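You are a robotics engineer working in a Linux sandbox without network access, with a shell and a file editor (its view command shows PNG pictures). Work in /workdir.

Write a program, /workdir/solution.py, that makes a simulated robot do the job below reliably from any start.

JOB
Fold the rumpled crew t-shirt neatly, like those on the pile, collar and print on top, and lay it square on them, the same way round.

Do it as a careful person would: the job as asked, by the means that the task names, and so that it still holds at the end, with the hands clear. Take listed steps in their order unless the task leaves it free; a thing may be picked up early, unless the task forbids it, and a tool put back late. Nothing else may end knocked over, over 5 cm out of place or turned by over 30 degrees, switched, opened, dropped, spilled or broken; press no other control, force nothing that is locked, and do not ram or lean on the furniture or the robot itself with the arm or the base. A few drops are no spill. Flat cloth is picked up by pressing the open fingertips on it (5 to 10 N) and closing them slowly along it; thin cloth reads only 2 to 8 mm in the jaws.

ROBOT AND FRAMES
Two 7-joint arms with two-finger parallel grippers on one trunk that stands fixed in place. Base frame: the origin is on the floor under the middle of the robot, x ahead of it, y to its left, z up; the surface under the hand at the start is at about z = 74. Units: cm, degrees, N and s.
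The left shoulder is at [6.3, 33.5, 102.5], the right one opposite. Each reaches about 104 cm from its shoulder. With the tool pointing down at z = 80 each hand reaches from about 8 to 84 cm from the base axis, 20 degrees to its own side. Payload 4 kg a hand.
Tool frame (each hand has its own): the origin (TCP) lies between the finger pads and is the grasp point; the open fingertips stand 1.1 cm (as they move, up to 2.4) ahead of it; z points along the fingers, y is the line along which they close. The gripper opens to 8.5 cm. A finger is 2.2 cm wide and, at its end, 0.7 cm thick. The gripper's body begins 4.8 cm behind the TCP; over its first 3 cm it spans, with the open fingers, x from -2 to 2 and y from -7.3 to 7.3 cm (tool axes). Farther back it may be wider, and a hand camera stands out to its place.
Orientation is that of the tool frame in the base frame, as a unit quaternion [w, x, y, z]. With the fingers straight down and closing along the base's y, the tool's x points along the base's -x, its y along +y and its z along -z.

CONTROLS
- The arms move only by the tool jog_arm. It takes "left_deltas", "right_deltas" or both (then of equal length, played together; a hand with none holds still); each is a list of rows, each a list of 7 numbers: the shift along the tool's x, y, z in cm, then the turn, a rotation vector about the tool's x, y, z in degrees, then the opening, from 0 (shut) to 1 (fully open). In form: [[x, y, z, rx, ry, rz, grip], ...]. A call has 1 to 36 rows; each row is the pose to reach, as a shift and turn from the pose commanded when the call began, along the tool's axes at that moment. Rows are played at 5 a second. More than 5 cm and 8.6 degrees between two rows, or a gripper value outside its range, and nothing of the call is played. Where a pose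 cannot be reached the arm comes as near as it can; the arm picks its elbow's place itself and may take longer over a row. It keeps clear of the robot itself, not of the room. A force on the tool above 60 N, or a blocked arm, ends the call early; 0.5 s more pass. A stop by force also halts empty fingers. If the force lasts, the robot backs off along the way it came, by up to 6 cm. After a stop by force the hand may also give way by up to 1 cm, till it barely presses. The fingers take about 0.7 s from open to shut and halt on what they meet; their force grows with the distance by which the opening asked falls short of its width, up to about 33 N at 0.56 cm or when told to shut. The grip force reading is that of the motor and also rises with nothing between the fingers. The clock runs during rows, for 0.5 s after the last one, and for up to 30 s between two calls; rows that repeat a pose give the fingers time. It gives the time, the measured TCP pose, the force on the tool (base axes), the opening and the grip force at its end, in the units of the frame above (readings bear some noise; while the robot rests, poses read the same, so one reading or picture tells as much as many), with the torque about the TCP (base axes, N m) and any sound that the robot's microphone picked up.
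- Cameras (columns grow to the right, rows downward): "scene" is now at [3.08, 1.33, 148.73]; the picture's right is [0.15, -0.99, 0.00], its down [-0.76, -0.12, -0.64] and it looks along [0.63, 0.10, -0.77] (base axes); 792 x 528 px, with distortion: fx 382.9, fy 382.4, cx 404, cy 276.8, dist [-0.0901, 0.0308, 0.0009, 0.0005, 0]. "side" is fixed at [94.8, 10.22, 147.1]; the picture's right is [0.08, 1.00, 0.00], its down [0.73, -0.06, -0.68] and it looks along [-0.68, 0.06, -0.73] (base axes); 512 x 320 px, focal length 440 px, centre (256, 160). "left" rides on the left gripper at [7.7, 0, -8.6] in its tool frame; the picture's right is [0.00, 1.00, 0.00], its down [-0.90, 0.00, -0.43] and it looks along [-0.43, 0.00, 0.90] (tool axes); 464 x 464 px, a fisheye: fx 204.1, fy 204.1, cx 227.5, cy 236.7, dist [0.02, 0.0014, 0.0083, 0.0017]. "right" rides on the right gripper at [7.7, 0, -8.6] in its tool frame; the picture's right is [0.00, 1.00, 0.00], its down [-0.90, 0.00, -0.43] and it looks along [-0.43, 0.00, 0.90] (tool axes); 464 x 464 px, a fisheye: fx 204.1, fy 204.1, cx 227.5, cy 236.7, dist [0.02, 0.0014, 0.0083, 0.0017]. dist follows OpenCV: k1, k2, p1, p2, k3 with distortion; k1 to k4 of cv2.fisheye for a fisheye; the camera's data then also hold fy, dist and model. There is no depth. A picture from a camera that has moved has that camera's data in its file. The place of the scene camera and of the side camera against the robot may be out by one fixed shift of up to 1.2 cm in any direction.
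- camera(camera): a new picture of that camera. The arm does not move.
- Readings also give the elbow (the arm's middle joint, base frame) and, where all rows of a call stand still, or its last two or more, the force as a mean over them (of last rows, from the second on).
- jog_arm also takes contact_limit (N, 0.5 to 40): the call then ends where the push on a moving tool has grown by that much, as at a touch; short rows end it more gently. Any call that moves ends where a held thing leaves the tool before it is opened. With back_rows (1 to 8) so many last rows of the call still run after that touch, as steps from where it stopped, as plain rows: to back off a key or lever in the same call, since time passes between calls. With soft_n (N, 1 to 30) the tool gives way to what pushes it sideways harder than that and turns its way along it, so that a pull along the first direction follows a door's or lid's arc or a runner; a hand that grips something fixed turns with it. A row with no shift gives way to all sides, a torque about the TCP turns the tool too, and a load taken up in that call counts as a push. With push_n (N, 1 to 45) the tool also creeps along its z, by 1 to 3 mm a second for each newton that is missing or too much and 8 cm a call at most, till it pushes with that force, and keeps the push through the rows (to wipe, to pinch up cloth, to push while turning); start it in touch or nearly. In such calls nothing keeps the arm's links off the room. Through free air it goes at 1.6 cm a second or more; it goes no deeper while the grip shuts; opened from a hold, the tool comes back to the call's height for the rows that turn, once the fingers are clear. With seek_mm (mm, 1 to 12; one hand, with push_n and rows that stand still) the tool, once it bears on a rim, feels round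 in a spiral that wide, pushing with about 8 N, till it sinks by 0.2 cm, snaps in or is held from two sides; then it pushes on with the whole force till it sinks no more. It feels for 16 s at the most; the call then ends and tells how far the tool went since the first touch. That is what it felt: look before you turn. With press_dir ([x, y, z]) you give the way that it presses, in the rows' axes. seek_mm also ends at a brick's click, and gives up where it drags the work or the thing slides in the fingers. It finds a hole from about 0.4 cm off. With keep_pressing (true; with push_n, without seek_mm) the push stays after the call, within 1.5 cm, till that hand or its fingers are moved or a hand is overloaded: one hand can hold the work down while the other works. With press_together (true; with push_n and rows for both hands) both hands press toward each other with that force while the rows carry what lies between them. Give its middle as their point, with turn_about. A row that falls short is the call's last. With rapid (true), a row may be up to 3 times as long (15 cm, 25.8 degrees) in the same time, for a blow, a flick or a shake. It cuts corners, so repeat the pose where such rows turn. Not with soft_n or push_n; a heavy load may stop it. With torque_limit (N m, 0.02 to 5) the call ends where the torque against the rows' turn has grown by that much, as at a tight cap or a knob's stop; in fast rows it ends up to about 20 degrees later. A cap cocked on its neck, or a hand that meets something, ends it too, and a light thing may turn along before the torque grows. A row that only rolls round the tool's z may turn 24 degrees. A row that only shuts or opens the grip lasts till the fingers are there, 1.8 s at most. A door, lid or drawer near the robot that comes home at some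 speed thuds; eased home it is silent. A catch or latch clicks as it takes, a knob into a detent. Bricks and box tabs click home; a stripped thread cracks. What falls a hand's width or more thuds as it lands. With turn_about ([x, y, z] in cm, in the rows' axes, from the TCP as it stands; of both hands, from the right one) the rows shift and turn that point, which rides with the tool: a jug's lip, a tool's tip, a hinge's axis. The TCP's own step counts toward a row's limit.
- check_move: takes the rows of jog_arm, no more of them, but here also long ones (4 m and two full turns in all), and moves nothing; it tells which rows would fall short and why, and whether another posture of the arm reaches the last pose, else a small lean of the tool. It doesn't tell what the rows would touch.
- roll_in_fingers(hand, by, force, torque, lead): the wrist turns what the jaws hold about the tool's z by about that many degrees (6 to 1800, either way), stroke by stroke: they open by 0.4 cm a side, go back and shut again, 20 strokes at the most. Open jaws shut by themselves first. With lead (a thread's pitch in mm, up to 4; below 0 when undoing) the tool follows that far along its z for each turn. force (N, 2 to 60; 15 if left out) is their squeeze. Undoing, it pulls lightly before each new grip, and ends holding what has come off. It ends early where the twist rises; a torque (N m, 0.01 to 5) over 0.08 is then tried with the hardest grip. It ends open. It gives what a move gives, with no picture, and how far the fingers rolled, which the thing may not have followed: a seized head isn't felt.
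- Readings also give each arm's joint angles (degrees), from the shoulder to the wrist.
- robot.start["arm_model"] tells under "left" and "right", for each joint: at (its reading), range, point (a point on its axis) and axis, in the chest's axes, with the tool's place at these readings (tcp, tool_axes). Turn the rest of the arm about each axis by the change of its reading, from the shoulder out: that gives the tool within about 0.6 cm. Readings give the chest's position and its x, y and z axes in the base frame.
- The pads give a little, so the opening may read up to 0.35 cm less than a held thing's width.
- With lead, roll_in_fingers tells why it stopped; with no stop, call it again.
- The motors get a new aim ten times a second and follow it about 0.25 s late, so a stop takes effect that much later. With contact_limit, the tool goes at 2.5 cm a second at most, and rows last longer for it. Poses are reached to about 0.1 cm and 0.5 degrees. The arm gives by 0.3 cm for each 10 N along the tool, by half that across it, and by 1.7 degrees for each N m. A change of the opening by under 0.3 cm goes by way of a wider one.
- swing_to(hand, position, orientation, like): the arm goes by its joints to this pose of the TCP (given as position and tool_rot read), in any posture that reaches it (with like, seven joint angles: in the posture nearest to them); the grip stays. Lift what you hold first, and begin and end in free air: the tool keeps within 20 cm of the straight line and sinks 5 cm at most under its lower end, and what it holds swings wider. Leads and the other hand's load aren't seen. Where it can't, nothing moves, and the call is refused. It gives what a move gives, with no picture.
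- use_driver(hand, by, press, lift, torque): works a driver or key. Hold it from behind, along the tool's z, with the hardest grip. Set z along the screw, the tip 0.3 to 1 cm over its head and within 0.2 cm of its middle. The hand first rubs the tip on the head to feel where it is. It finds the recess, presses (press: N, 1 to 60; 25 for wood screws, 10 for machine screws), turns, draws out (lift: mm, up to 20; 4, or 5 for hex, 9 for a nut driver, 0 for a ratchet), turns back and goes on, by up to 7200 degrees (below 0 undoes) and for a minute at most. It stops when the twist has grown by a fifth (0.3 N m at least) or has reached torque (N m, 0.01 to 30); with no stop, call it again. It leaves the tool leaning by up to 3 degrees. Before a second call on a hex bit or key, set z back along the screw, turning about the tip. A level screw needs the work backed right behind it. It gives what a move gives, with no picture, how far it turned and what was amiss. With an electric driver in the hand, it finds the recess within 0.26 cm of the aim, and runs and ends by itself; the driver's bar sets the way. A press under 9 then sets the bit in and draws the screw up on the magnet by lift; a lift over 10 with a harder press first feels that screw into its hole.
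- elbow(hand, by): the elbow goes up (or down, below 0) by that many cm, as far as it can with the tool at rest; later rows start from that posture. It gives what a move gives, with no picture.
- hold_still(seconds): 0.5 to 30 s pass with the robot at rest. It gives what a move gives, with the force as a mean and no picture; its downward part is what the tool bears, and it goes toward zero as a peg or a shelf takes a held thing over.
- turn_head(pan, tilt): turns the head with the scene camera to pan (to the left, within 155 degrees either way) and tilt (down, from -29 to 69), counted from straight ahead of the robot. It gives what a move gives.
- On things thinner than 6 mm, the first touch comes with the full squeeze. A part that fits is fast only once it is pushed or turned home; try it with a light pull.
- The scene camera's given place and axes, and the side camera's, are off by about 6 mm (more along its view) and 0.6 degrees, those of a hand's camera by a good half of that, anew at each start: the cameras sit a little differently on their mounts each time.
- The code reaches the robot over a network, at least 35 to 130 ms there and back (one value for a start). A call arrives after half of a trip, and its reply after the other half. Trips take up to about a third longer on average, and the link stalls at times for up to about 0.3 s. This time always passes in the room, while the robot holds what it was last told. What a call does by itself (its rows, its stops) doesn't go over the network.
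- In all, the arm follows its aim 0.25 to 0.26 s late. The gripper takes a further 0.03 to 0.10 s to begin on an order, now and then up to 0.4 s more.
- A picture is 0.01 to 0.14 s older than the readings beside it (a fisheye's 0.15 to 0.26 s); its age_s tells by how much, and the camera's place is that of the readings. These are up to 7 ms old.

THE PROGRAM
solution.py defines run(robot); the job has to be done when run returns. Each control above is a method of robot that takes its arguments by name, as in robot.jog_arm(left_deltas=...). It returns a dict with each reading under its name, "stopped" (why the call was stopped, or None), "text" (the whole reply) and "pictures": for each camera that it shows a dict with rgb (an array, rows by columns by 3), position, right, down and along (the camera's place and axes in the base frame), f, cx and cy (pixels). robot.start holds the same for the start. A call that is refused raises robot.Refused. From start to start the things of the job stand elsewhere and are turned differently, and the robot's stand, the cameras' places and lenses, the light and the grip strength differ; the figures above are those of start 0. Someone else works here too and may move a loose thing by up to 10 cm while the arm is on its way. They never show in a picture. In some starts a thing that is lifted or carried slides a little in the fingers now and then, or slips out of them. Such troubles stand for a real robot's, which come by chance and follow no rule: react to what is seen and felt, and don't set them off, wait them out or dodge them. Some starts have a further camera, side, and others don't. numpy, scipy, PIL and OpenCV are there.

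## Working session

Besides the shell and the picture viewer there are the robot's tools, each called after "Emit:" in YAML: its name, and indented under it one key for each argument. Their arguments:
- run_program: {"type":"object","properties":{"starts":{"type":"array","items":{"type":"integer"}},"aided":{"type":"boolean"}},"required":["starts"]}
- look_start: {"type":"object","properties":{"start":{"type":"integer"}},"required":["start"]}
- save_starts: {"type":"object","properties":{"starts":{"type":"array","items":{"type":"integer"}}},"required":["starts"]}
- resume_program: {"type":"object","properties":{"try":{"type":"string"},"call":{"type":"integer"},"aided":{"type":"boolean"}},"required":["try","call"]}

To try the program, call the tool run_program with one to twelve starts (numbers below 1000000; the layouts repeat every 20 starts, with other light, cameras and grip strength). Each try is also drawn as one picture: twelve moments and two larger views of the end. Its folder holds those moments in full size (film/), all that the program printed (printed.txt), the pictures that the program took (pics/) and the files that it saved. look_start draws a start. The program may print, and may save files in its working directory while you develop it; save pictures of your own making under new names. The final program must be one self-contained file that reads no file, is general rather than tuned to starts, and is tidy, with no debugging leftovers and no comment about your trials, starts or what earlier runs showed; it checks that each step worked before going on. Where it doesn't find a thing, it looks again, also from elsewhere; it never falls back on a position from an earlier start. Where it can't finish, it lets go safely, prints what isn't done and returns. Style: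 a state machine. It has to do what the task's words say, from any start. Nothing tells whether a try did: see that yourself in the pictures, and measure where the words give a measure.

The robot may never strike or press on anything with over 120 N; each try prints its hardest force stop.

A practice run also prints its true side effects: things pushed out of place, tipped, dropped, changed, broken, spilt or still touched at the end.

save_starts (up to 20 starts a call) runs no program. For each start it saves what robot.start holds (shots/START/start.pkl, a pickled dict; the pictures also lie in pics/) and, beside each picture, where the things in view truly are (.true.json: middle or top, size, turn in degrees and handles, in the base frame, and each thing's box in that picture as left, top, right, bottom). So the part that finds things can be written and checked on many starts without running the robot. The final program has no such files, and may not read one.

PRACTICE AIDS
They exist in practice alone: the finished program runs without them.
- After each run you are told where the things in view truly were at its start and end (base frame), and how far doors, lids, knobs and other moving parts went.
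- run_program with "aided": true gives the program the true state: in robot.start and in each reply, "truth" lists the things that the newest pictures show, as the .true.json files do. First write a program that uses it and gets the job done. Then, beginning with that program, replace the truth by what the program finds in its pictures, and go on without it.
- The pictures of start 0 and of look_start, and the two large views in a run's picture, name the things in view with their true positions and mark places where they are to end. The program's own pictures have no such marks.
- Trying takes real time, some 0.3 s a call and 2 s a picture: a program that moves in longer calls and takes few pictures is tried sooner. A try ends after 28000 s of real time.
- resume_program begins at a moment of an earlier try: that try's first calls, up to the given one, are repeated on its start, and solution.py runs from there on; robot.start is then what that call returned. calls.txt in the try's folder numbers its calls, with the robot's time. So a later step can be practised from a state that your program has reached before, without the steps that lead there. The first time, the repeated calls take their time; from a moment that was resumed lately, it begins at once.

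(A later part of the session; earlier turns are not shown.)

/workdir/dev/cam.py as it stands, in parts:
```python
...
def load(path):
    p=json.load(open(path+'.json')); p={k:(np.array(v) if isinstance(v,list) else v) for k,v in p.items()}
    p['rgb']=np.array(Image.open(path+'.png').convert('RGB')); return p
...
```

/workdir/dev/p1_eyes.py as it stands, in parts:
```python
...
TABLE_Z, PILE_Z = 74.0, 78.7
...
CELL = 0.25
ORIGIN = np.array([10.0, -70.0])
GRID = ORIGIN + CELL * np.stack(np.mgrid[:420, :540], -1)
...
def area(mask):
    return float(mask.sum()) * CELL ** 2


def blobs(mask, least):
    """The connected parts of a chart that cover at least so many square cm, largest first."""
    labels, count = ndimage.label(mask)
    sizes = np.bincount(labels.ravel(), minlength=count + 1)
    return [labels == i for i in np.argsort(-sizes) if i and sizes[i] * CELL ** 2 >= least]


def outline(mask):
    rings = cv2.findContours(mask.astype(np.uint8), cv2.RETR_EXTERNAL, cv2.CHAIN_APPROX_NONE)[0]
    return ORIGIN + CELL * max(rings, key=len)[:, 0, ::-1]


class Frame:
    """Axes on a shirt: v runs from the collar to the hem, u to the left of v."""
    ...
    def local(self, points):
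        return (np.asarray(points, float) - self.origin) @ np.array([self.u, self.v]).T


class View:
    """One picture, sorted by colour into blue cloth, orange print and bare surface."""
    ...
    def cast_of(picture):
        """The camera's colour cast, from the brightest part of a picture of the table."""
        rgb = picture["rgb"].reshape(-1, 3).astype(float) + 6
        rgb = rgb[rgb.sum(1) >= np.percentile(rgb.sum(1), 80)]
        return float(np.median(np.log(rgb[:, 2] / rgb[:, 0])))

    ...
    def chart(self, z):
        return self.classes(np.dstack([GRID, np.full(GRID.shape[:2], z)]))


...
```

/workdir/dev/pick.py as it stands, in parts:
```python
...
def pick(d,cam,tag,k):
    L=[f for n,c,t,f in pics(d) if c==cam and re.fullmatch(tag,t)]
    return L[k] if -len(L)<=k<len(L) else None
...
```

```bash
cd /workdir; ls runs | tail -15; cat runs/007_start6/log.txt | cut -c1-260; ls runs/007_start6/pics; cat dev/pick.py dev/tops.py dev/sheet.py
```

```text
006_start7
006_start8
006_start9
007_start0
007_start1
007_start10
007_start11
007_start2
007_start3
007_start4
007_start5
007_start6
007_start7
007_start8
007_start9
{'n': 6, 'm': 'J', 'U': 20, 'u': 13.5, 'va': 8, 'vb': 2.5, 'gap': 4.5, 'N': 9, 'tilt': -30}
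#1 swing t=9.2 real=4 swing<_run_module_as_main | l [48.0, 40.0, 124.0] F[-0.5, -0.6, -0.9] gap 8.52 q[-14, 5, -5, 67, 0, 91, 8] | r [45.0, -9.7, 110.8] F[0.0, 0.3, -0.6] gap 8.56 q[16, 21, -22, 70, 8, 89, 142] ey=34  
      own [[68.7, 11.0, 74.4], [58.3, 8.4, 74.2], [67.4, 22.8, 75.2], [66.2, 4.3, 74.1]] neck [48.4, 13.4, 74.5] open 0.12 top 88.4
#2 swing t=17.4 real=8 swing<_run_module_as_main | l [48.0, 40.0, 124.0] F[0.0, 0.4, 0.1] gap 8.52 q[-14, 5, -5, 67, 0, 91, 8] | r [50.0, -37.0, 120.0] F[-0.4, 0.8, -1.1] gap 8.56 q[-38, 15, -49, 65, 14, 92, -5] ey=34  
#3 turn_ t=18.6 real=9 _run_module_as_main | l [48.0, 40.0, 124.0] F[0.2, -0.4, -0.5] gap 8.52 q[-14, 5, -5, 67, 0, 91, 8] | r [50.0, -37.0, 120.0] F[0.3, 1.1, 0.0] gap 8.56 q[-38, 15, -49, 65, 14, 92, -5] ey=34  
#4 cam right find_pile
pile 55.45 -31.67 34.73 27.36 181.68
#5 cam scene stage1
#6 cam left stage1
#7 cam right stage1
heap [59.02, 10.66] [66.25, 24.0]
#8 jog_a t=22.4 real=15 hover<pinch_tip<stage1 | l [66.2, 23.9, 91.4] F[-0.2, 0.1, -0.2] gap 4.0 q[2, 48, -13, 58, 10, 74, 14] | r [50.0, -37.0, 120.0] F[0.7, -0.6, 0.8] gap 8.56 q[-38, 15, -49, 66, 14, 92, -5] ey=32  
#9 cam left shape<pinch_tip<stage1
tip [66.25, 24.0] [66.2, 24.39]
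#10 jog_a t=24.2 real=20 pinch<pinch_tip<stage1 | l [65.4, 23.0, 77.4] F[-0.1, 0.2, 0.8] gap 4.0 q[4, 55, -11, 70, 11, 54, 11] | r [50.0, -37.0, 120.0] F[0.3, 0.7, 0.5] gap 8.56 q[-38, 15, -49, 65, 14, 92, -5] ey=31  
      own [[68.7, 11.0, 74.4], [58.3, 8.4, 74.2], [67.4, 22.7, 75.4], [66.2, 4.3, 74.1]] neck [48.4, 13.4, 74.5] open 0.12 top 88.4
#11 jog_a t=25.4 real=30 press<pinch<pinch_tip<stage1 | l [65.4, 23.0, 76.7] F[0.8, 0.5, 3.2] gap 4.0 q[3, 56, -11, 70, 11, 53, 10] | r [50.0, -37.0, 120.0] F[0.3, -0.2, -0.6] gap 8.56 q[-38, 15, -49, 65, 14, 92, -5] ey=31  
      own [[68.7, 11.0, 74.4], [58.3, 8.4, 74.2], [67.3, 22.3, 75.3], [66.2, 4.3, 74.1]] neck [48.4, 13.4, 74.5] open 0.12 top 88.4
#12 jog_a t=26.6 real=41 press<pinch<pinch_tip<stage1 | l [65.5, 23.0, 76.7] F[-1.2, 0.2, 5.5] gap 4.0 q[3, 56, -11, 70, 11, 53, 11] | r [50.0, -37.0, 120.0] F[-0.4, 0.4, 0.5] gap 8.56 q[-38, 15, -49, 65, 14, 92, -5] ey=31  
      own [[68.7, 11.0, 74.4], [58.3, 8.4, 74.2], [67.4, 22.3, 75.3], [66.2, 4.3, 74.1]] neck [48.4, 13.4, 74.5] open 0.12 top 88.4
#13 jog_a t=28.2 real=62 press<pinch<pinch_tip<stage1 | l [65.6, 22.8, 76.8] F[0.1, -1.1, 7.4] gap 0.32 q[3, 56, -11, 70, 11, 53, 11] | r [50.0, -37.0, 120.0] F[1.2, -0.5, -0.1] gap 8.56 q[-38, 15, -49, 65, 14, 92, -5] ey=31  
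      own [[68.7, 11.0, 74.4], [58.2, 8.4, 74.2], [67.3, 22.0, 75.3], [66.2, 4.3, 74.1]] neck [48.4, 13.5, 74.5] open 0.12 top 88.4
#14 jog_a t=34.5 real=141 stage1 | l [60.2, 42.6, 118.6] F[-1.0, -1.0, 0.2] gap 0.32 q[-10, 28, -1, 43, 1, 98, 9] | r [50.0, -37.0, 120.0] F[-0.7, 0.8, 0.4] gap 4.04 q[-38, 15, -48, 66, 14, 92, -5] ey=37  
      own [[63.3, 13.0, 74.2], [55.7, 28.9, 74.7], [62.2, 42.7, 117.3], [51.3, 18.9, 74.1]] neck [60.4, 46.7, 83.2] open 0.21 top 118.2
#15 cam scene shape<stage1
#16 jog_a t=38.5 real=222 hover<pinch_tip<stage1 | l [60.1, 42.6, 118.5] F[0.6, 0.1, -0.8] gap 0.32 q[-10, 28, -1, 44, 1, 98, 9] | r [58.0, 6.9, 91.6] F[0.0, -0.3, 0.0] gap 4.04 q[26, 58, -36, 42, 31, 85, -49] ey=37  
      own [[63.3, 13.0, 74.2], [55.7, 28.9, 74.7], [62.3, 42.7, 117.3], [51.3, 18.9, 74.1]] neck [61.5, 44.8, 83.0] open 0.21 top 118.2
#17 cam right shape<pinch_tip<stage1
tip [57.75, 6.75] [57.7, 7.25]
#18 jog_a t=40.9 real=251 pinch<pinch_tip<stage1 | l [60.1, 42.6, 118.5] F[-0.5, 0.1, -0.8] gap 0.32 q[-10, 28, -1, 44, 1, 98, 9] | r [57.7, 8.5, 77.3] F[-0.6, -0.4, 1.0] gap 4.04 q[26, 67, -35, 50, 34, 69, -53] ey=37  
      own [[63.8, 13.6, 74.2], [55.7, 28.9, 74.7], [62.2, 42.7, 117.3], [51.3, 18.9, 74.1]] neck [61.5, 44.8, 83.0] open 0.21 top 118.2
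#19 jog_a t=42.1 real=270 press<pinch<pinch_tip<stage1 | l [60.1, 42.6, 118.5] F[-0.1, 1.2, -1.1] gap 0.32 q[-10, 28, -1, 44, 1, 98, 9] | r [57.8, 8.5, 77.0] F[-0.5, -0.4, 4.9] gap 4.09 q[26, 68, -35, 50, 34, 69, -53] ey=37  
      own [[63.8, 13.6, 74.2], [55.7, 28.9, 74.7], [62.2, 42.7, 117.3], [51.3, 18.9, 74.1]] neck [61.5, 44.8, 83.0] open 0.21 top 118.2
#20 jog_a t=43.5 real=294 press<pinch<pinch_tip<stage1 | l [60.1, 42.6, 118.5] F[0.2, -0.3, -0.9] gap 0.32 q[-10, 28, -1, 44, 1, 98, 9] | r [57.8, 8.6, 77.1] F[-1.1, -0.7, 6.3] gap 0.27 q[26, 68, -35, 50, 34, 69, -53] ey=37  
      own [[63.9, 12.8, 74.2], [55.7, 28.8, 74.7], [62.2, 42.7, 117.3], [51.3, 18.9, 74.1]] neck [61.5, 44.8, 83.0] open 0.21 top 118.2
#21 jog_a t=46.7 real=348 stage1 | l [46.0, 39.2, 126.2] F[0.5, -0.5, -0.6] gap 0.32 q[-11, 1, -2, 67, 0, 92, 9] | r [46.3, -14.8, 125.7] F[0.3, -0.6, -0.7] gap 0.27 q[-10, 10, -46, 61, 10, 92, -32] ey=34  
      own [[53.5, -17.3, 118.3], [48.8, -2.7, 89.5], [48.3, 39.3, 125.3], [43.3, -5.4, 78.1]] neck [44.9, 29.0, 91.5] open 0.17 top 125.9
#22 jog_a t=47.6 real=362 stage1 | l [46.0, 41.8, 126.1] F[0.3, -0.4, 0.4] gap 0.32 q[-13, 1, 0, 68, 0, 90, 12] | r [46.0, -17.8, 126.0] F[0.5, 1.2, -0.1] gap 0.27 q[-16, 7, -45, 64, 7, 91, -26] ey=34  
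      own [[53.4, -20.1, 118.6], [48.9, -1.9, 91.2], [48.3, 41.9, 125.2], [44.9, -5.5, 79.1]] neck [45.8, 29.2, 92.3] open 0.16 top 126.0
#23 jog_a t=48.5 real=375 stage1 | l [46.0, 44.8, 126.0] F[-1.1, -1.1, -0.5] gap 0.32 q[-15, 2, 1, 67, 0, 91, 16] | r [45.8, -20.8, 126.1] F[0.2, 0.5, -0.9] gap 0.27 q[-21, 4, -42, 66, 4, 90, -20] ey=34  
      own [[53.2, -23.1, 118.7], [48.6, -0.1, 94.0], [48.3, 44.9, 125.1], [44.1, -5.1, 80.8]] neck [44.9, 29.5, 93.6] open 0.14 top 126.2
#24 jog_a t=49.3 real=389 stage1 | l [46.0, 45.0, 126.0] F[0.1, -2.8, -0.1] gap 0.32 q[-15, 3, 1, 66, 0, 91, 17] | r [46.0, -24.0, 126.1] F[-0.2, 3.8, -1.2] gap 0.27 q[-24, 4, -40, 66, 3, 91, -14] ey=34  
      own [[53.4, -26.1, 118.5], [47.7, -0.6, 95.7], [48.3, 45.1, 125.1], [44.3, -6.0, 82.3]] neck [45.2, 28.1, 95.0] open 0.13 top 125.9
span 69.17 3.3
#25 cam scene snap<stage1
#26 jog_a t=53.7 real=472 stage1 | l [87.7, 45.1, 77.2] F[0.2, -2.6, 0.0] gap 0.32 q[-8, 69, 0, 44, 0, 38, 8] | r [88.2, -23.0, 77.6] F[-0.5, 3.3, 1.1] gap 0.27 q[-1, 73, -30, 41, 39, 44, -23] ey=39  
      own [[94.6, -26.4, 74.2], [63.5, -0.5, 74.1], [90.1, 45.2, 76.7], [46.8, -6.5, 74.7]] neck [59.4, 28.0, 74.2] open 0.65 top 78.0
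#27 jog_a t=55.8 real=502 release<stage1 | l [82.2, 44.5, 87.9] F[-0.6, -0.9, 0.5] gap 4.99 q[-8, 53, 0, 59, 1, 39, 8] | r [82.8, -23.8, 88.2] F[-0.1, -0.5, 0.4] gap 5.02 q[-6, 57, -32, 58, 39, 45, -28] ey=39  
      own [[95.0, -26.7, 74.2], [63.5, -0.5, 74.1], [90.0, 45.6, 75.6], [46.8, -6.5, 74.7]] neck [59.3, 28.0, 74.2] open 0.67 top 77.9
#28 jog_a t=59.0 real=507 park<stage1 | l [48.2, 40.2, 123.8] F[0.7, 0.2, 0.5] gap 4.99 q[-11, 5, -1, 67, 0, 90, 9] | r [50.3, -36.9, 120.3] F[0.3, 0.3, 0.5] gap 5.02 q[-36, 15, -46, 64, 13, 93, -5] ey=34  
#29 cam scene shape
collar [58.14, 29.18] -39.43 0.11 orange 51.06 area 2401.44
#30 jog_a t=63.8 real=514 hover<pinch_pair | l [75.1, 38.7, 91.8] F[0.4, -0.4, 0.2] gap 3.49 q[-3, 58, 3, 34, -2, 83, -19] | r [51.3, 9.3, 91.2] F[-0.5, -1.4, -0.2] gap 3.47 q[35, 50, -19, 56, 15, 75, -154] ey=36  
#31 cam left shape<shift<pinch_pair
shift [4.34, 2.0] rms 2.07 270
#32 cam right shape<shift<pinch_pair
shift [0.56, -0.81] rms 2.45 321
#33 jog_a t=65.7 real=524 pinch<pinch_pair | l [76.1, 39.5, 77.2] F[-0.4, 0.5, 0.5] gap 3.49 q[-3, 67, 3, 43, -2, 65, -19] | r [52.0, 8.7, 77.4] F[0.1, -0.5, 0.9] gap 3.47 q[34, 59, -17, 63, 17, 59, -155] ey=36  
#34 jog_a t=66.9 real=545 press<pinch<pinch_pair | l [76.3, 39.5, 76.6] F[-1.2, 0.7, 3.6] gap 3.53 q[-3, 67, 3, 43, -2, 65, -18] | r [52.0, 8.6, 76.6] F[0.4, 0.4, 1.8] gap 3.47 q[34, 59, -17, 64, 17, 58, -155] ey=36  
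      own [[95.0, -26.7, 74.2], [63.5, -0.5, 74.1], [90.0, 45.6, 75.6], [46.8, -6.5, 74.7]] neck [59.3, 28.0, 74.2] open 0.67 top 77.9
#35 jog_a t=68.1 real=565 press<pinch<pinch_pair | l [76.3, 39.5, 76.5] F[-0.9, 0.0, 5.4] gap 3.53 q[-3, 67, 3, 43, -2, 64, -18] | r [52.1, 8.6, 76.5] F[0.3, -0.4, 6.9] gap 3.47 q[34, 59, -16, 64, 17, 58, -156] ey=36  
#36 jog_a t=73.9 real=678 press<pinch<pinch_pair | l [76.4, 39.4, 76.7] F[0.2, -1.6, 8.2] gap 0.28 q[-3, 67, 3, 43, -2, 65, -18] | r [52.2, 8.7, 76.6] F[1.1, 0.3, 6.9] gap 0.6 q[34, 59, -16, 63, 17, 58, -155] ey=36  
      own [[95.0, -26.7, 74.2], [63.1, 0.1, 74.1], [90.1, 45.6, 75.6], [46.4, -6.4, 74.4]] neck [58.9, 28.6, 74.2] open 0.66 top 78.1
pair True [([76.1, 39.5, 76.5], 205, [4.0, 2.0]), ([52.0, 8.7, 76.4], 77, [0.0, 0.0])]
#37 jog_a t=75.9 real=711 carry<lift | l [75.8, 39.1, 100.0] F[0.3, -0.7, -1.2] gap 0.28 q[-2, 49, 6, 40, -5, 77, -34] | r [52.2, 8.8, 99.9] F[1.0, -0.6, -0.5] gap 0.31 q[37, 48, -14, 41, 10, 91, -164] ey=35  
      own [[88.3, -22.6, 74.2], [57.5, 3.2, 74.2], [81.8, 45.3, 85.5], [46.8, 8.5, 85.0]] neck [60.6, 27.2, 91.8] open 0.44 top 99.0
#38 jog_a t=79.5 real=761 carry<J | l [54.5, 33.2, 138.5] F[-0.2, -0.8, -1.3] gap 0.28 q[7, 9, 12, 41, -3, 95, -77] | r [54.5, -6.2, 138.7] F[-0.2, -0.7, -0.6] gap 0.31 q[16, 14, -21, 40, 9, 84, -113] ey=33  
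      own [[62.3, -13.2, 78.7], [57.8, 29.0, 75.4], [59.5, 32.0, 122.9], [52.9, -5.9, 123.4]] neck [51.2, 13.9, 131.0] open 0.12 top 138.4
#39 jog_a t=81.9 real=796 carry<J | l [26.8, 18.5, 139.1] F[0.7, 0.0, -0.4] gap 0.28 q[12, -19, -5, 63, -11, 102, -144] | r [51.3, -12.4, 139.0] F[0.0, 0.8, -1.0] gap 0.31 q[9, 12, -24, 37, 9, 95, -68] ey=36  
      own [[60.2, -16.5, 79.4], [28.5, 13.2, 76.2], [29.9, 17.0, 122.2], [49.5, -14.6, 124.6]] neck [36.9, 0.9, 132.7] open 0.11 top 139.5
#40 cam scene snap<J
#41 jog_a t=86.2 real=862 lay<J | l [57.4, 42.8, 105.3] F[-0.1, -0.1, -0.3] gap 0.28 q[-5, 30, 10, 65, -4, 85, -105] | r [80.7, 12.3, 104.4] F[0.2, 0.9, -0.4] gap 0.31 q[24, 52, -19, 48, 25, 31, -84] ey=36  
      own [[65.2, -15.9, 75.2], [32.8, 16.2, 74.5], [61.4, 44.3, 89.1], [80.4, 10.4, 90.1]] neck [67.6, 26.3, 96.8] open 0.52 top 104.4
#42 cam scene snap<J
#43 cam side snap<J
#44 jog_a t=90.2 real=926 lay<J | l [37.4, 25.9, 77.9] F[1.2, 0.7, 0.1] gap 0.22 q[16, 31, 5, 129, -8, 20, -123] | r [62.7, -4.0, 78.0] F[0.0, 0.1, 1.1] gap 0.31 q[18, 60, -20, 59, 20, 62, -78] ey=28  
      own [[65.3, -16.0, 75.2], [32.5, 16.0, 74.4], [47.9, 35.7, 75.5], [72.1, 0.5, 74.6]] neck [47.8, 9.9, 74.6] open 0.5 top 77.6
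#45 jog_a t=92.2 real=950 release<J | l [37.2, 26.0, 90.0] F[-0.4, 0.1, 0.0] gap 3.58 q[21, 13, 10, 122, -4, 44, -127] | r [62.6, -3.8, 90.0] F[-0.2, 0.2, -1.2] gap 3.51 q[18, 53, -22, 51, 18, 77, -76] ey=30  
      own [[65.3, -16.0, 75.2], [32.4, 15.9, 74.4], [47.9, 35.8, 75.5], [72.1, 0.6, 74.7]] neck [47.8, 9.9, 74.6] open 0.5 top 77.6
#46 jog_a t=97.0 real=955 park<J | l [48.2, 39.7, 123.9] F[-0.9, 0.5, 0.7] gap 3.58 q[-3, 5, 6, 67, 0, 91, 9] | r [50.0, -36.9, 120.1] F[-0.7, -0.2, 0.3] gap 3.51 q[-31, 13, -36, 66, 9, 91, -2] ey=34  
#47 cam side snap<J
#48 cam left snap<J
#49 cam scene shape<J
collar2 [55.92, -11.11] 50.77 0.61
nominal
extent -1.43 34.04 (np.float64(-2.1245802535718257), np.float64(33.79401123233778))
#50 jog_a t=103.0 real=964 hover<pinch_pair<J | l [74.0, 13.5, 91.3] F[0.1, 0.2, 0.2] gap 4.59 q[16, 60, -16, 35, 25, 81, 113] | r [54.8, -3.8, 90.6] F[0.1, -0.4, 0.3] gap 4.51 q[18, 32, -12, 94, -3, 35, -153] ey=24  
#51 cam left shape<shift<pinch_pair<J
shift [-0.6, -0.18] rms 0.15 221
#52 cam right shape<shift<pinch_pair<J
shift [-13.64, 16.98] rms 4.7 261
#53 jog_a t=105.0 real=973 pinch<pinch_pair<J | l [75.5, 15.5, 77.7] F[-0.9, -0.9, -0.8] gap 4.59 q[12, 69, -16, 40, 25, 67, 112] | r [58.0, -0.1, 77.5] F[-1.6, -0.1, -0.1] gap 4.51 q[22, 48, -10, 91, -1, 21, -154] ey=25  
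      own [[65.3, -16.0, 75.2], [32.4, 15.9, 74.4], [47.9, 35.8, 75.5], [72.1, 0.6, 74.7]] neck [47.8, 9.9, 74.6] open 0.51 top 77.6
#54 jog_a t=106.2 real=992 press<pinch<pinch_pair<J | l [75.7, 15.6, 76.8] F[0.0, -1.2, 1.6] gap 4.59 q[12, 69, -16, 40, 26, 67, 112] | r [58.4, 0.2, 76.8] F[-0.9, -0.3, 6.8] gap 4.51 q[22, 49, -9, 90, -1, 21, -154] ey=25  
      own [[65.3, -16.0, 75.2], [32.4, 15.9, 74.4], [47.9, 35.8, 75.5], [72.2, 0.6, 74.7]] neck [47.8, 9.9, 74.6] open 0.5 top 77.6
#55 jog_a t=107.4 real=1012 press<pinch<pinch_pair<J | l [75.8, 15.6, 76.7] F[-2.2, -0.4, 7.7] gap 4.6 q[12, 70, -16, 40, 26, 66, 112] | r [58.4, 0.2, 76.8] F[-2.0, -0.8, 7.7] gap 4.57 q[22, 49, -9, 90, -1, 20, -154] ey=25  
      own [[65.3, -16.0, 75.2], [32.4, 15.9, 74.4], [47.9, 35.8, 75.5], [72.2, 0.6, 74.7]] neck [47.9, 9.9, 74.6] open 0.51 top 77.6
#56 jog_a t=109.8 real=1064 press<pinch<pinch_pair<J | l [76.0, 15.5, 76.9] F[0.1, -0.1, 9.2] gap 0.54 q[12, 69, -16, 40, 26, 66, 112] | r [58.6, 0.4, 77.0] F[0.0, 1.2, 8.7] gap 0.4 q[22, 49, -9, 90, -1, 20, -154] ey=25  
      own [[65.1, -15.0, 75.1], [33.4, 15.5, 74.4], [49.1, 35.5, 75.5], [71.8, 1.9, 74.6]] neck [49.0, 8.7, 74.6] open 0.48 top 77.8
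pair True [([75.7, 15.4, 76.6], 40, [8.0, 6.0]), ([58.1, 0.2, 76.6], 52, [12.0, 16.0])]
#57 jog_a t=111.4 real=1094 carry<lift<J | l [76.0, 15.8, 97.6] F[-0.4, 0.3, -2.0] gap 0.54 q[7, 53, -22, 39, 20, 75, 117] | r [58.5, 0.5, 97.7] F[1.7, 0.8, -0.3] gap 0.4 q[27, 36, -4, 69, -2, 60, -163] ey=29  
      own [[57.7, -4.6, 79.7], [43.2, 4.1, 74.3], [58.0, 24.9, 75.5], [65.3, 0.0, 77.0]] neck [54.5, 1.5, 83.7] open 0.26 top 97.3
#58 cam scene snap<J
#59 jog_a t=114.6 real=1122 carry<J | l [55.0, 24.1, 130.0] F[-0.3, -0.5, -1.1] gap 0.52 q[-14, 14, -23, 49, -7, 93, 70] | r [58.9, -0.4, 129.6] F[0.2, 1.5, -1.1] gap 0.35 q[16, 19, -17, 51, -1, 71, -106] ey=36  
      own [[64.7, -4.0, 112.4], [63.3, -8.1, 98.4], [54.6, 14.4, 81.7], [64.1, 5.6, 109.9]] neck [59.3, -1.6, 114.8] open 0.1 top 129.6
#60 cam scene snap<J
#61 cam side snap<J
#62 jog_a t=117.9 real=1153 carry<J | l [42.4, 1.1, 132.9] F[0.2, 0.6, -1.5] gap 0.47 q[9, 6, -29, 58, -7, 83, -18] | r [63.3, -8.7, 132.8] F[-0.6, 0.9, -1.6] gap 0.35 q[3, 19, -25, 48, 2, 71, -39] ey=33  
      own [[72.2, -9.6, 117.5], [69.4, -16.5, 103.4], [51.2, -7.1, 85.8], [63.2, -3.4, 113.5]] neck [65.8, -11.0, 119.8] open 0.1 top 133.3
#63 jog_a t=119.7 real=1171 carry<J | l [40.1, -21.2, 132.3] F[1.1, -0.2, -0.2] gap 0.44 q[32, 14, -30, 63, 2, 51, -60] | r [62.5, -23.0, 132.7] F[-1.0, 0.2, 0.2] gap 0.32 q[-10, 19, -29, 42, 4, 85, -6] ey=28  
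      own [[71.2, -22.8, 117.1], [69.0, -32.1, 104.0], [51.1, -28.2, 85.9], [60.6, -20.2, 112.6]] neck [65.7, -25.8, 120.2] open 0.1 top 133.2
#64 hold_ t=121.3 real=1184 J<_run_module_as_main | l [40.1, -21.2, 132.4] F[0.5, 0.2, -0.6] gap 0.44 q[32, 14, -30, 63, 2, 51, -60] | r [62.5, -22.9, 132.7] F[-0.9, -0.3, -0.1] gap 0.32 q[-10, 19, -29, 42, 4, 85, -6] ey=28  
      own [[71.1, -22.2, 117.0], [69.0, -30.2, 103.4], [51.0, -25.6, 85.8], [60.7, -18.9, 112.6]] neck [65.7, -25.2, 120.1] open 0.09 top 133.2
#65 cam scene snap<J
#66 cam side snap<J
#67 jog_a t=124.7 real=1217 lay<J | l [41.2, -44.3, 109.2] F[0.4, -0.3, -1.1] gap 0.44 q[54, 43, -17, 64, 17, 13, -77] | r [64.3, -45.8, 110.1] F[-0.7, -0.7, -1.3] gap 0.32 q[-22, 44, -22, 32, 8, 103, 15] ey=10  
      own [[70.6, -42.0, 92.8], [70.1, -48.9, 78.3], [51.5, -27.8, 79.0], [60.3, -40.6, 89.0]] neck [66.4, -47.7, 96.3] open 0.13 top 110.0
#68 cam scene snap<J
#69 cam side snap<J
#70 jog_a t=128.5 real=1268 lay<J | l [41.0, -16.9, 83.0] F[0.7, 0.2, 1.3] gap 0.44 q[12, 53, -44, 103, 13, 4, -49] | r [64.0, -16.9, 83.4] F[-0.8, -2.0, -0.1] gap 0.32 q[20, 57, -11, 57, 30, 77, -31] ey=26  
      own [[70.6, -31.2, 79.0], [71.8, -46.2, 80.1], [51.4, -27.8, 78.8], [59.9, -34.6, 79.8]] neck [67.1, -30.1, 80.8] open 0.28 top 83.6
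#71 cam scene snap<J
#72 cam side snap<J
#73 jog_a t=130.7 real=1290 release<J | l [40.7, -9.0, 91.9] F[0.0, -0.7, 0.9] gap 3.57 q[-5, 44, -58, 110, 14, 15, -49] | r [63.5, -12.3, 94.7] F[0.0, -1.0, 0.3] gap 3.51 q[25, 55, -11, 41, 28, 95, -27] ey=37  
      own [[70.6, -31.2, 78.9], [71.8, -46.2, 80.1], [51.4, -27.8, 78.8], [60.0, -34.7, 79.7]] neck [67.2, -30.2, 80.7] open 0.28 top 83.4
#74 jog_a t=134.3 real=1293 park<J | l [48.3, 40.1, 124.1] F[0.2, 0.2, 0.1] gap 3.57 q[-62, 18, -80, 65, 25, 95, -9] | r [50.1, -37.1, 119.7] F[-0.8, 0.5, -0.1] gap 3.51 q[-16, 11, -15, 67, 3, 90, 2] ey=45  
#75 cam scene snap
#76 cam side snap
#77 cam right snap
000_left.json
000_left.png
000_right.json
000_right.png
000_scene.json
000_scene.png
000_side.json
000_side.png
006_right.json
006_right.png
007_scene.json
007_scene.png
008_left.json
008_left.png
009_right.json
009_right.png
011_left.json
011_left.png
019_scene.json
019_scene.png
021_right.json
021_right.png
031_scene.json
031_scene.png
036_scene.json
036_scene.png
038_left.json
038_left.png
039_right.json
039_right.png
050_scene.json
050_scene.png
052_scene.json
052_scene.png
053_side.json
053_side.png
058_side.json
058_side.png
059_left.json
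059_left.png
060_scene.json
060_scene.png
063_left.json
063_left.png
064_right.json
064_right.png
071_scene.json
071_scene.png
073_scene.json
073_scene.png
074_side.json
074_side.png
079_scene.json
079_scene.png
080_side.json
080_side.png
082_scene.json
082_scene.png
083_side.json
083_side.png
085_scene.json
085_scene.png
086_side.json
086_side.png
089_scene.json
089_scene.png
090_side.json
090_side.png
091_right.json
091_right.png
"""pick.py run 'cam tagregex' index -> picture files in log order"""
import sys,glob,re
def pics(d):
    cams=[l.split() for l in open(d+'/log.txt') if ' cam ' in l and l[0]=='#']
    fs=[f for f in sorted(glob.glob(d+'/pics/*.png')) if '/000_' not in f]
    return [(int(c[0][1:]),c[2],c[3] if len(c)>3 else '',f) for c,f in zip(cams,fs)]
def pick(d,cam,tag,k):
    L=[f for n,c,t,f in pics(d) if c==cam and re.fullmatch(tag,t)]
    return L[k] if -len(L)<=k<len(L) else None
if __name__=='__main__':
    run,cam,tag,k=sys.argv[1:5]
    ds=sorted(glob.glob(f'/workdir/runs/{run}_start*'),key=lambda d:int(d.split('start')[-1]))
    if len(sys.argv)>5: ds=[f'/workdir/runs/{run}_start{n}' for n in sys.argv[5:]]
    print(*[f for d in ds if (f:=pick(d,cam,tag,int(k)))])
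"""tops.py cols scale x0 x1 y0 y1 pic... -> /tmp/a.png rectified"""
import sys,numpy as np,cv2
from cam import *
def tops(files,cols,s=3,x0=20,x1=105,y0=-35,y1=60,z=74.3,out='/tmp/a.png',g=True):
    ims=[]
    for f in files:
        f=f[:-4] if f.endswith('.png') else f
        im=top(load(f),z,x0,x1,y0,y1,s); im=np.clip(im*(150/np.percentile(im,85)),0,255).astype('u1')
        if g: im=grid(im,x0,x1,y0,y1,s,20)
        p=f.split('/'); cv2.putText(im,p[-3]+'/'+p[-1],(2,im.shape[0]-4),0,.4,(255,0,0),1); ims.append(im)
    while len(ims)%cols: ims.append(ims[0]*0)
    Image.fromarray(np.vstack([np.hstack(ims[i:i+cols]) for i in range(0,len(ims),cols)])).save(out)
if __name__=='__main__':
    a=sys.argv; tops(a[7:],int(a[1]),float(a[2]),*map(float,a[3:7]))
import sys,glob
from PIL import Image, ImageDraw
def sheet(files,cols,w,out='/tmp/a.png'):
    ims=[Image.open(f).convert('RGB') if isinstance(f,str) else Image.fromarray(f) for f in files]
    h=max(int(i.height*min(w/i.width,1.5)) for i in ims) if False else int(w*ims[0].height/ims[0].width)
    S=Image.new('RGB',(cols*w,h*((len(ims)+cols-1)//cols)))
    for k,(i,f) in enumerate(zip(ims,files)):
        sc=min(w/i.width,h/i.height); i=i.resize((int(i.width*sc),int(i.height*sc)),Image.LANCZOS)
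        if isinstance(f,str): ImageDraw.Draw(i).text((2,2),'/'.join(f.split('/')[-3::2]),fill=(255,255,0))
        S.paste(i,((k%cols)*w,(k//cols)*h))
    S.save(out)
if __name__=='__main__': sheet(sys.argv[3:],int(sys.argv[1]),int(sys.argv[2]))
```

View /workdir/start0/pics/000_scene.png

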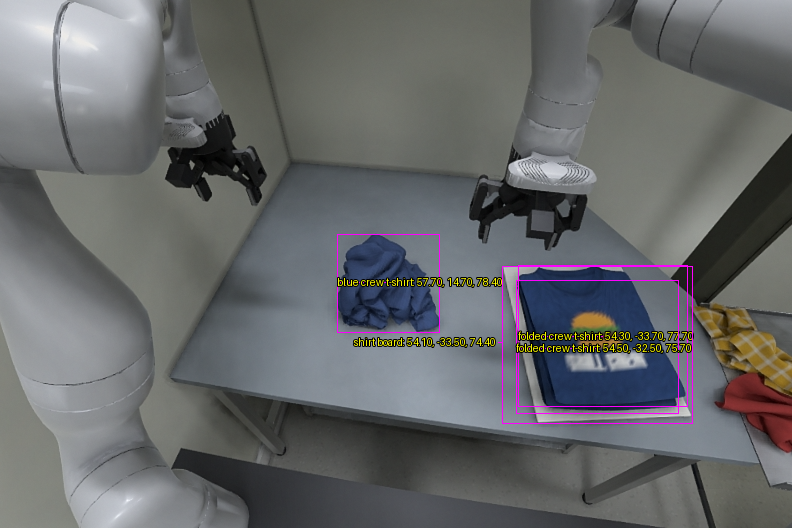

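```bash
cd /workdir/dev; F=""; for n in 1 2 3 4 6 7 9 10 11; do F="$F $(ls ../runs/007_start$n/pics/*_right.png | tail -1)"; done; python3 tops.py 5 6 30 80 -60 -10 $F; cp /tmp/a.png /tmp/b.png; ls ../runs/007_start6 ../runs/007_start6/film; python3 sheet.py 3 530 ../runs/007_start6/pics/{071,073,079,082,085,089}_scene.png
```

```text
../runs/007_start6:
calls.txt
film
film.png
log.txt
pics
printed.txt
solution.py

../runs/007_start6/film:
00_0s.png
01_19s.png
02_34s.png
03_47s.png
04_56s.png
05_74s.png
06_82s.png
07_97s.png
08_110s.png
09_121s.png
10_125s.png
11_135s.png/workdir/dev/tops.py:8: RuntimeWarning: divide by zero encountered in scalar divide
  im=top(load(f),z,x0,x1,y0,y1,s); im=np.clip(im*(150/np.percentile(im,85)),0,255).astype('u1')
/workdir/dev/tops.py:8: RuntimeWarning: invalid value encountered in multiply
  im=top(load(f),z,x0,x1,y0,y1,s); im=np.clip(im*(150/np.percentile(im,85)),0,255).astype('u1')
/workdir/dev/tops.py:8: RuntimeWarning: invalid value encountered in cast
  im=top(load(f),z,x0,x1,y0,y1,s); im=np.clip(im*(150/np.percentile(im,85)),0,255).astype('u1')
```

View /tmp/b.png

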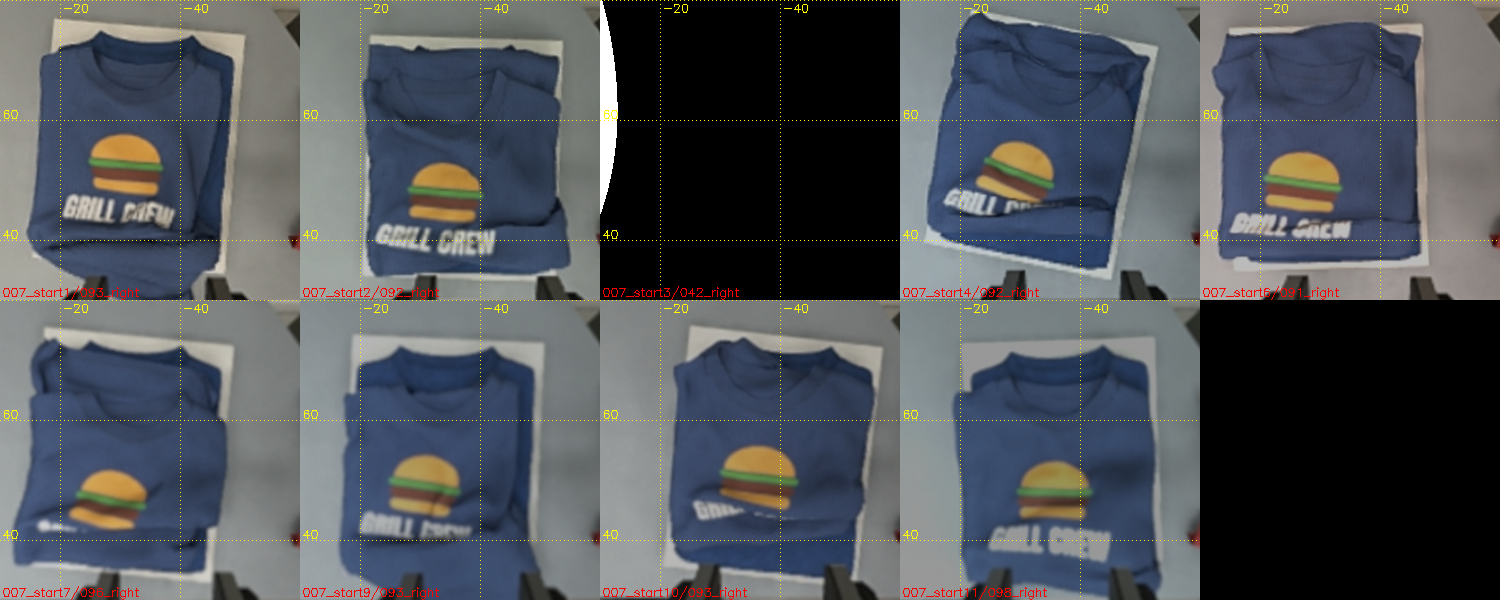

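View /tmp/a.png

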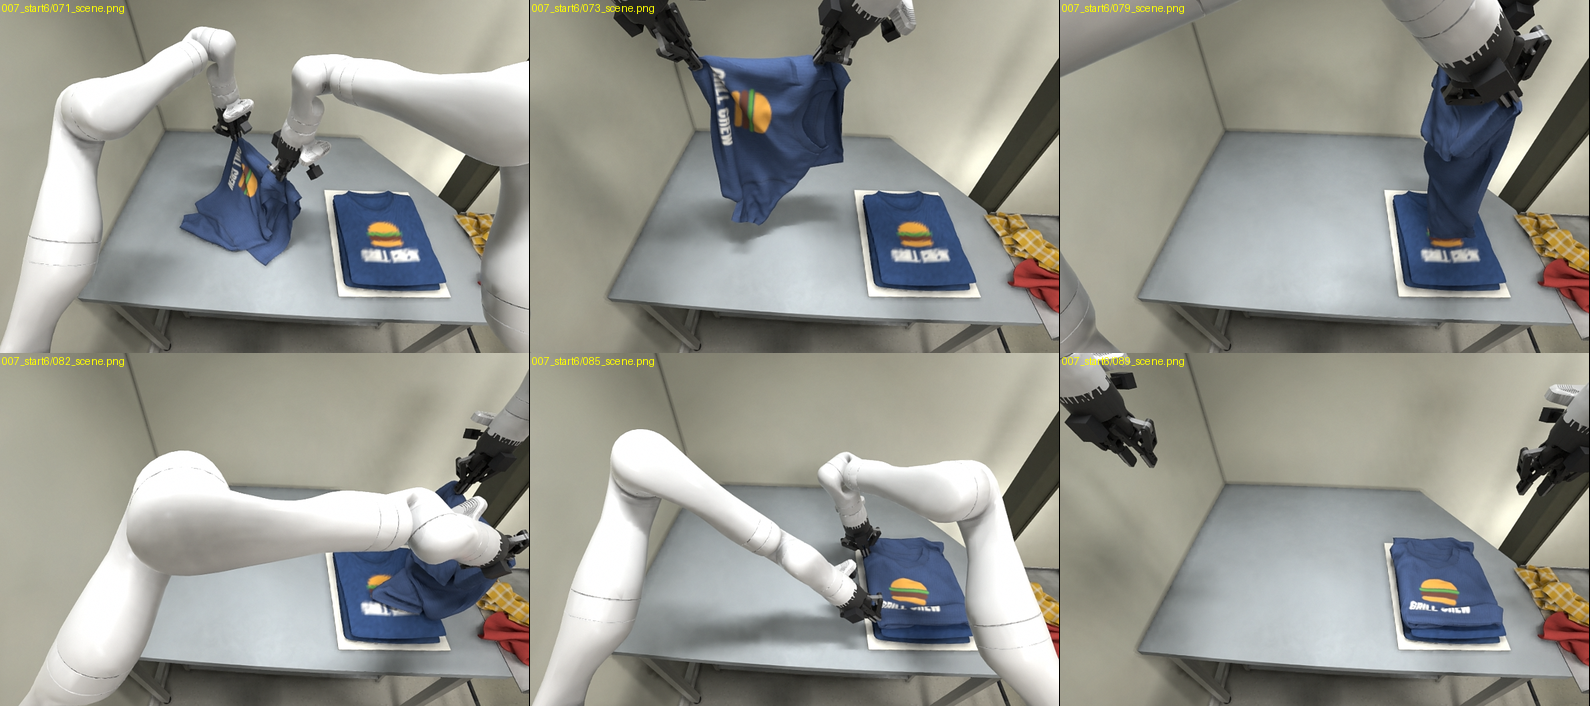

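```bash
cd /workdir; for n in 0 3 5 7 8 11 1 2 4 6 9 10; do echo $n $(grep -m1 ^heap runs/007_start$n/log.txt) $(grep -m1 '^#8 ' runs/007_start$n/log.txt | grep -o 'q\[[^]]*\]' | head -1); done; cd dev; cat > t10.py <<'E'
exec(open('t9.py').read().split("if __name__")[0])
for n in range(12):
    d=f'/workdir/runs/007_start{n}'
    v=View(load(pick(d,'right','find_pile',0)[:-4]),View.cast_of(load(d+'/pics/000_right')))
    cloth,orange,_=v.chart(PILE_Z)
    m=max(blobs(cloth,600),key=lambda b:(b&orange).sum())
    (cx,cy),(w,h),ang=cv2.minAreaRect(outline(m).astype('f4'))
    if h>w: w,h,ang=h,w,ang+90
    F=Frame((cx,cy),(ang-90)%180+90)
    out=[n,round(w,1),round(h,1),F.local(GRID[m&orange].mean(0)).round(1),round(area(m&orange))]
    for tag in ('stage1','shape<J'):
        f=pick(d,'scene',tag,0)
        if not f: continue
        v=View(load(f[:-4]),View.cast_of(load(d+'/pics/000_scene')))
        cloth,orange,_=v.chart(PILE_Z)
        m=max(blobs(cloth,600),key=lambda b:b[tuple(((F.origin-ORIGIN)/CELL).astype(int))])
        (cx,cy),(w,h),ang=cv2.minAreaRect(outline(m).astype('f4'))
        out+=['|',F.local((cx,cy)).round(1),round(max(w,h),1),round(min(w,h),1),F.local(GRID[m&orange].mean(0)).round(1)]
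    print(*out)
E
python3 t10.py; python3 tops.py 4 4 20 100 -30 60 $(python3 pick.py 007 scene 'shape<J' 0)
```

```text
0 heap [57.59, 15.02] [51.5, 0.75] q[25, 40, -17, 74, 12, 66, -21]
3 heap [57.2, 14.18] [51.25, 0.5] q[25, 41, -19, 72, 13, 67, -21]
5 heap [57.53, 14.28] [52.0, 1.0] q[25, 41, -17, 73, 13, 67, -21]
7 heap [57.35, 15.46] [51.75, 2.0] q[24, 40, -18, 75, 13, 66, -21]
8 heap [57.79, 14.75] [52.25, 1.5] q[24, 41, -17, 72, 13, 67, -20]
11 heap [57.34, 15.5] [51.75, 1.5] q[25, 40, -17, 73, 12, 67, -22]
1 heap [58.3, 11.45] [66.0, 24.75] q[1, 47, -13, 60, 10, 73, 15]
2 heap [58.98, 10.21] [65.5, 24.25] q[2, 47, -12, 60, 9, 73, 10]
4 heap [58.77, 10.22] [66.0, 24.0] q[2, 47, -13, 60, 10, 73, 13]
6 heap [59.02, 10.66] [66.25, 24.0] q[2, 48, -13, 58, 10, 74, 14]
9 heap [58.99, 10.52] [66.25, 23.75] q[3, 47, -13, 58, 9, 74, 14]
10 heap [59.15, 9.99] [65.5, 23.5] q[3, 46, -12, 61, 9, 73, 10]
0 34.7 27.2 [0.1 1.3] 57 | [-1.6  2. ] 36.2 29.1 [-0.8  2.4] | [-1.6  2. ] 36.2 29.1 [-0.9  2.4]
1 34.3 27.1 [0.  1.1] 57 | [-1.9  2.9] 35.5 28.0 [-1.4  2.9] | [-1.9  2.9] 35.5 28.1 [-1.4  2.9]
2 34.5 27.0 [-0.1  1.4] 59 | [-1.   1.4] 36.4 29.1 [-0.3  1.5] | [-1.   1.4] 36.4 29.1 [-0.3  1.5]
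3 34.9 27.4 [0.1 1.3] 58 | [-0.4  2.3] 36.3 28.5 [0.  2.4]
4 34.5 26.9 [0.  1.3] 55 | [-0.4  1.9] 36.5 28.3 [-0.   1.8] | [-0.4  1.9] 36.5 28.3 [-0.   1.8]
5 34.0 26.8 [0.1 1.3] 58 | [-1.7  1.2] 35.5 28.5 [-1.2  1.4]
6 34.7 27.4 [0.2 1.3] 57 | [0.4 2.3] 36.2 28.8 [0.7 2.6] | [0.4 2.3] 36.2 28.8 [0.7 2.6]
7 34.1 26.7 [0.  1.2] 56 | [-2.3  1.8] 36.4 28.3 [-1.9  1.9] | [-2.3  1.8] 36.4 28.3 [-1.9  1.9]
8 34.5 27.2 [0.1 1.3] 57 | [-1.   3.3] 35.6 28.9 [-0.1  3.4] | [-1.   3.3] 35.6 28.9 [-0.1  3.4]
9 34.2 26.9 [0.  1.3] 54 | [-0.4  1.5] 36.8 29.1 [0.2 1.6] | [-0.4  1.5] 36.8 29.1 [0.2 1.6]
10 34.9 27.3 [0.1 1.4] 58 | [1.1 2.8] 36.8 29.4 [1.7 2.9] | [1.1 2.8] 36.8 29.4 [1.7 2.9]
11 34.5 27.0 [0.  1.2] 49 | [-1.7  1.6] 36.1 29.0 [-1.   1.9] | [-1.6  1.6] 36.1 29.0 [-1.   1.9]
```

View /tmp/a.png

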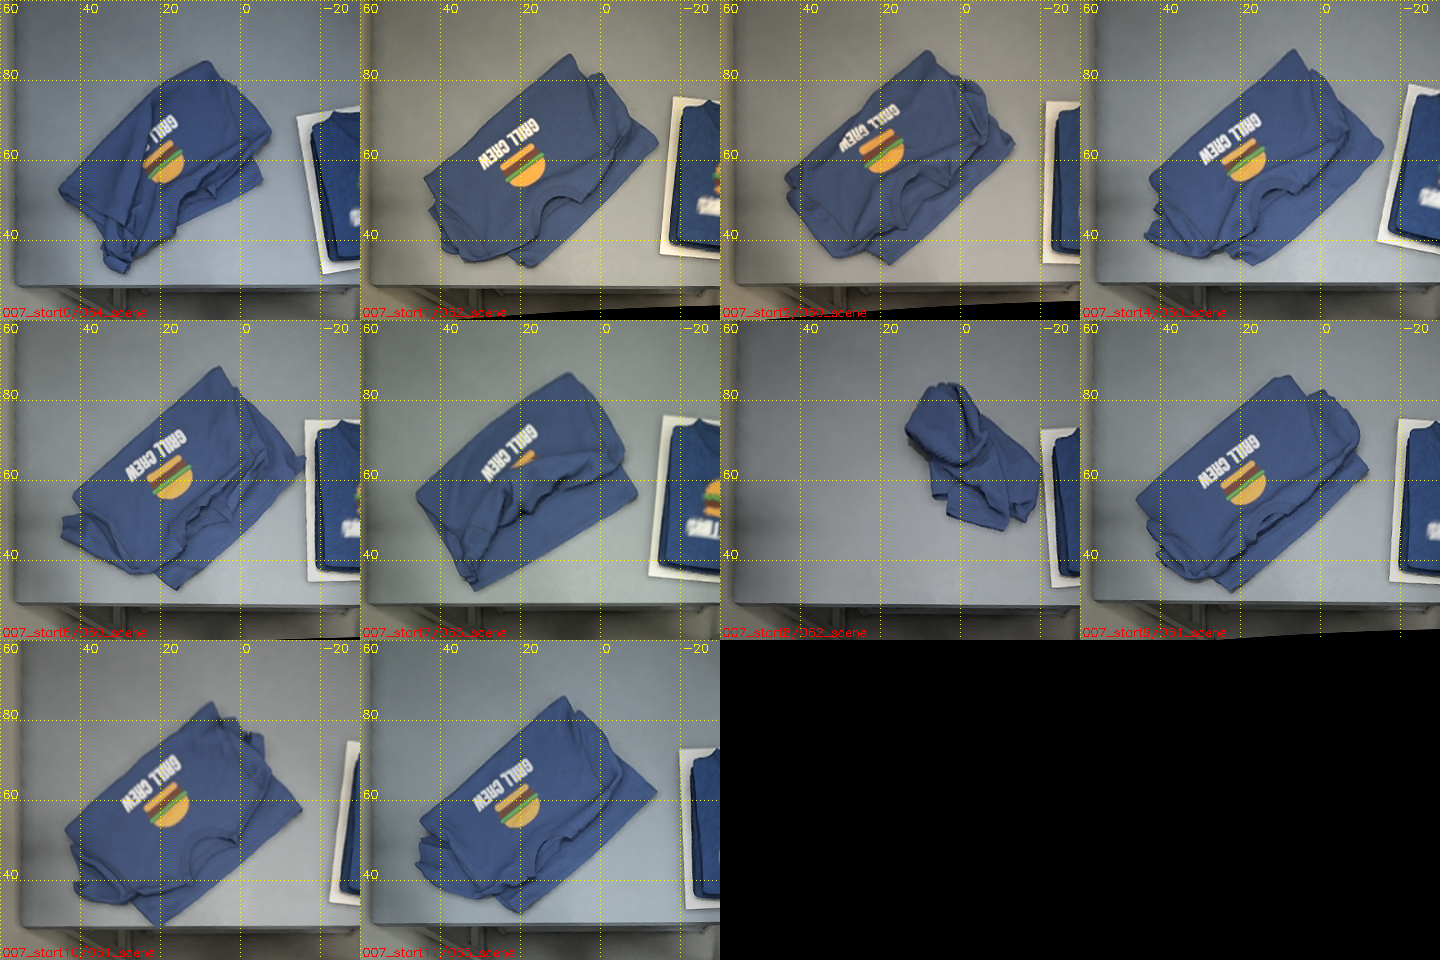

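```bash
cd /workdir/dev; grep -h -A1 -E '^#(13|14|24|25|26) ' ../runs/007_start0/log.txt | cut -c1-200;  python3 tops.py 4 7 55 105 10 58 $(python3 pick.py 007 scene 'shape' 0 0 3 5 7 8 11 1 2 4 6 9 10); cp /tmp/a.png /tmp/b.png; python3 sheet.py 3 520 $(python3 pick.py 007 scene 'snap<stage1' 0 0 3 11 1 2 6)
```

```text
#13 jog_a t=28.0 real=60 press<pinch<pinch_tip<stage1 | l [52.2, 1.6, 76.8] F[1.0, 0.3, 6.8] gap 0.41 q[25, 52, -15, 81, 16, 48, -23] | r [50.0, -37.0, 120.0] F[-0.4, 0.6, -0.7] gap 8.51 q[-39, 15, -4
      own [[48.3, 13.9, 74.4], [58.8, 16.6, 74.2], [50.2, 2.2, 76.0], [50.8, 20.7, 74.1]] neck [68.6, 11.5, 74.5] open 0.12 top 88.4
#14 jog_a t=34.2 real=154 stage1 | l [60.1, 42.8, 118.8] F[0.3, 0.8, 0.1] gap 0.36 q[-12, 29, -6, 42, 3, 99, 8] | r [50.0, -37.0, 120.0] F[-0.1, 0.1, -0.4] gap 3.95 q[-39, 15, -49, 66, 14, 92, -5] ey=
      own [[53.3, 12.9, 74.2], [66.0, 23.6, 78.0], [58.2, 42.6, 117.7], [65.0, 13.6, 74.4]] neck [58.4, 41.6, 83.7] open 0.16 top 118.5
--
#24 jog_a t=47.7 real=399 stage1 | l [46.0, 45.1, 126.0] F[0.9, -0.7, -1.1] gap 0.36 q[-19, 3, -2, 66, 0, 91, 17] | r [46.0, -21.8, 126.0] F[-0.5, 0.4, -0.5] gap 0.21 q[-23, 5, -43, 66, 4, 91, -19] ey
      own [[46.7, -22.7, 122.6], [44.5, 6.8, 87.1], [44.2, 45.0, 124.5], [49.2, -0.8, 79.2]] neck [54.7, 32.0, 96.1] open 0.16 top 125.9
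#25 jog_a t=49.2 real=424 stage1 | l [46.0, 45.0, 126.0] F[-0.2, -0.8, -0.3] gap 0.36 q[-19, 2, -2, 67, 0, 90, 16] | r [45.9, -25.3, 126.0] F[0.0, 1.3, -0.7] gap 0.21 q[-27, 3, -41, 67, 3, 91, -12] ey
      own [[46.6, -26.2, 122.5], [45.0, 5.3, 88.7], [44.3, 44.9, 124.5], [50.0, -2.4, 80.1]] neck [54.0, 31.0, 96.8] open 0.16 top 125.8
#26 jog_a t=50.2 real=439 stage1 | l [46.1, 44.9, 126.0] F[-0.3, -2.2, -0.8] gap 0.39 q[-19, 3, -2, 66, 0, 91, 16] | r [46.0, -28.6, 126.1] F[-0.1, 1.7, -0.8] gap 0.21 q[-30, 2, -38, 67, 1, 91, -7] ey
      own [[46.8, -29.6, 122.5], [45.9, 3.7, 90.9], [44.3, 44.8, 124.6], [50.1, -4.3, 81.7]] neck [51.8, 30.1, 97.1] open 0.14 top 125.9
```

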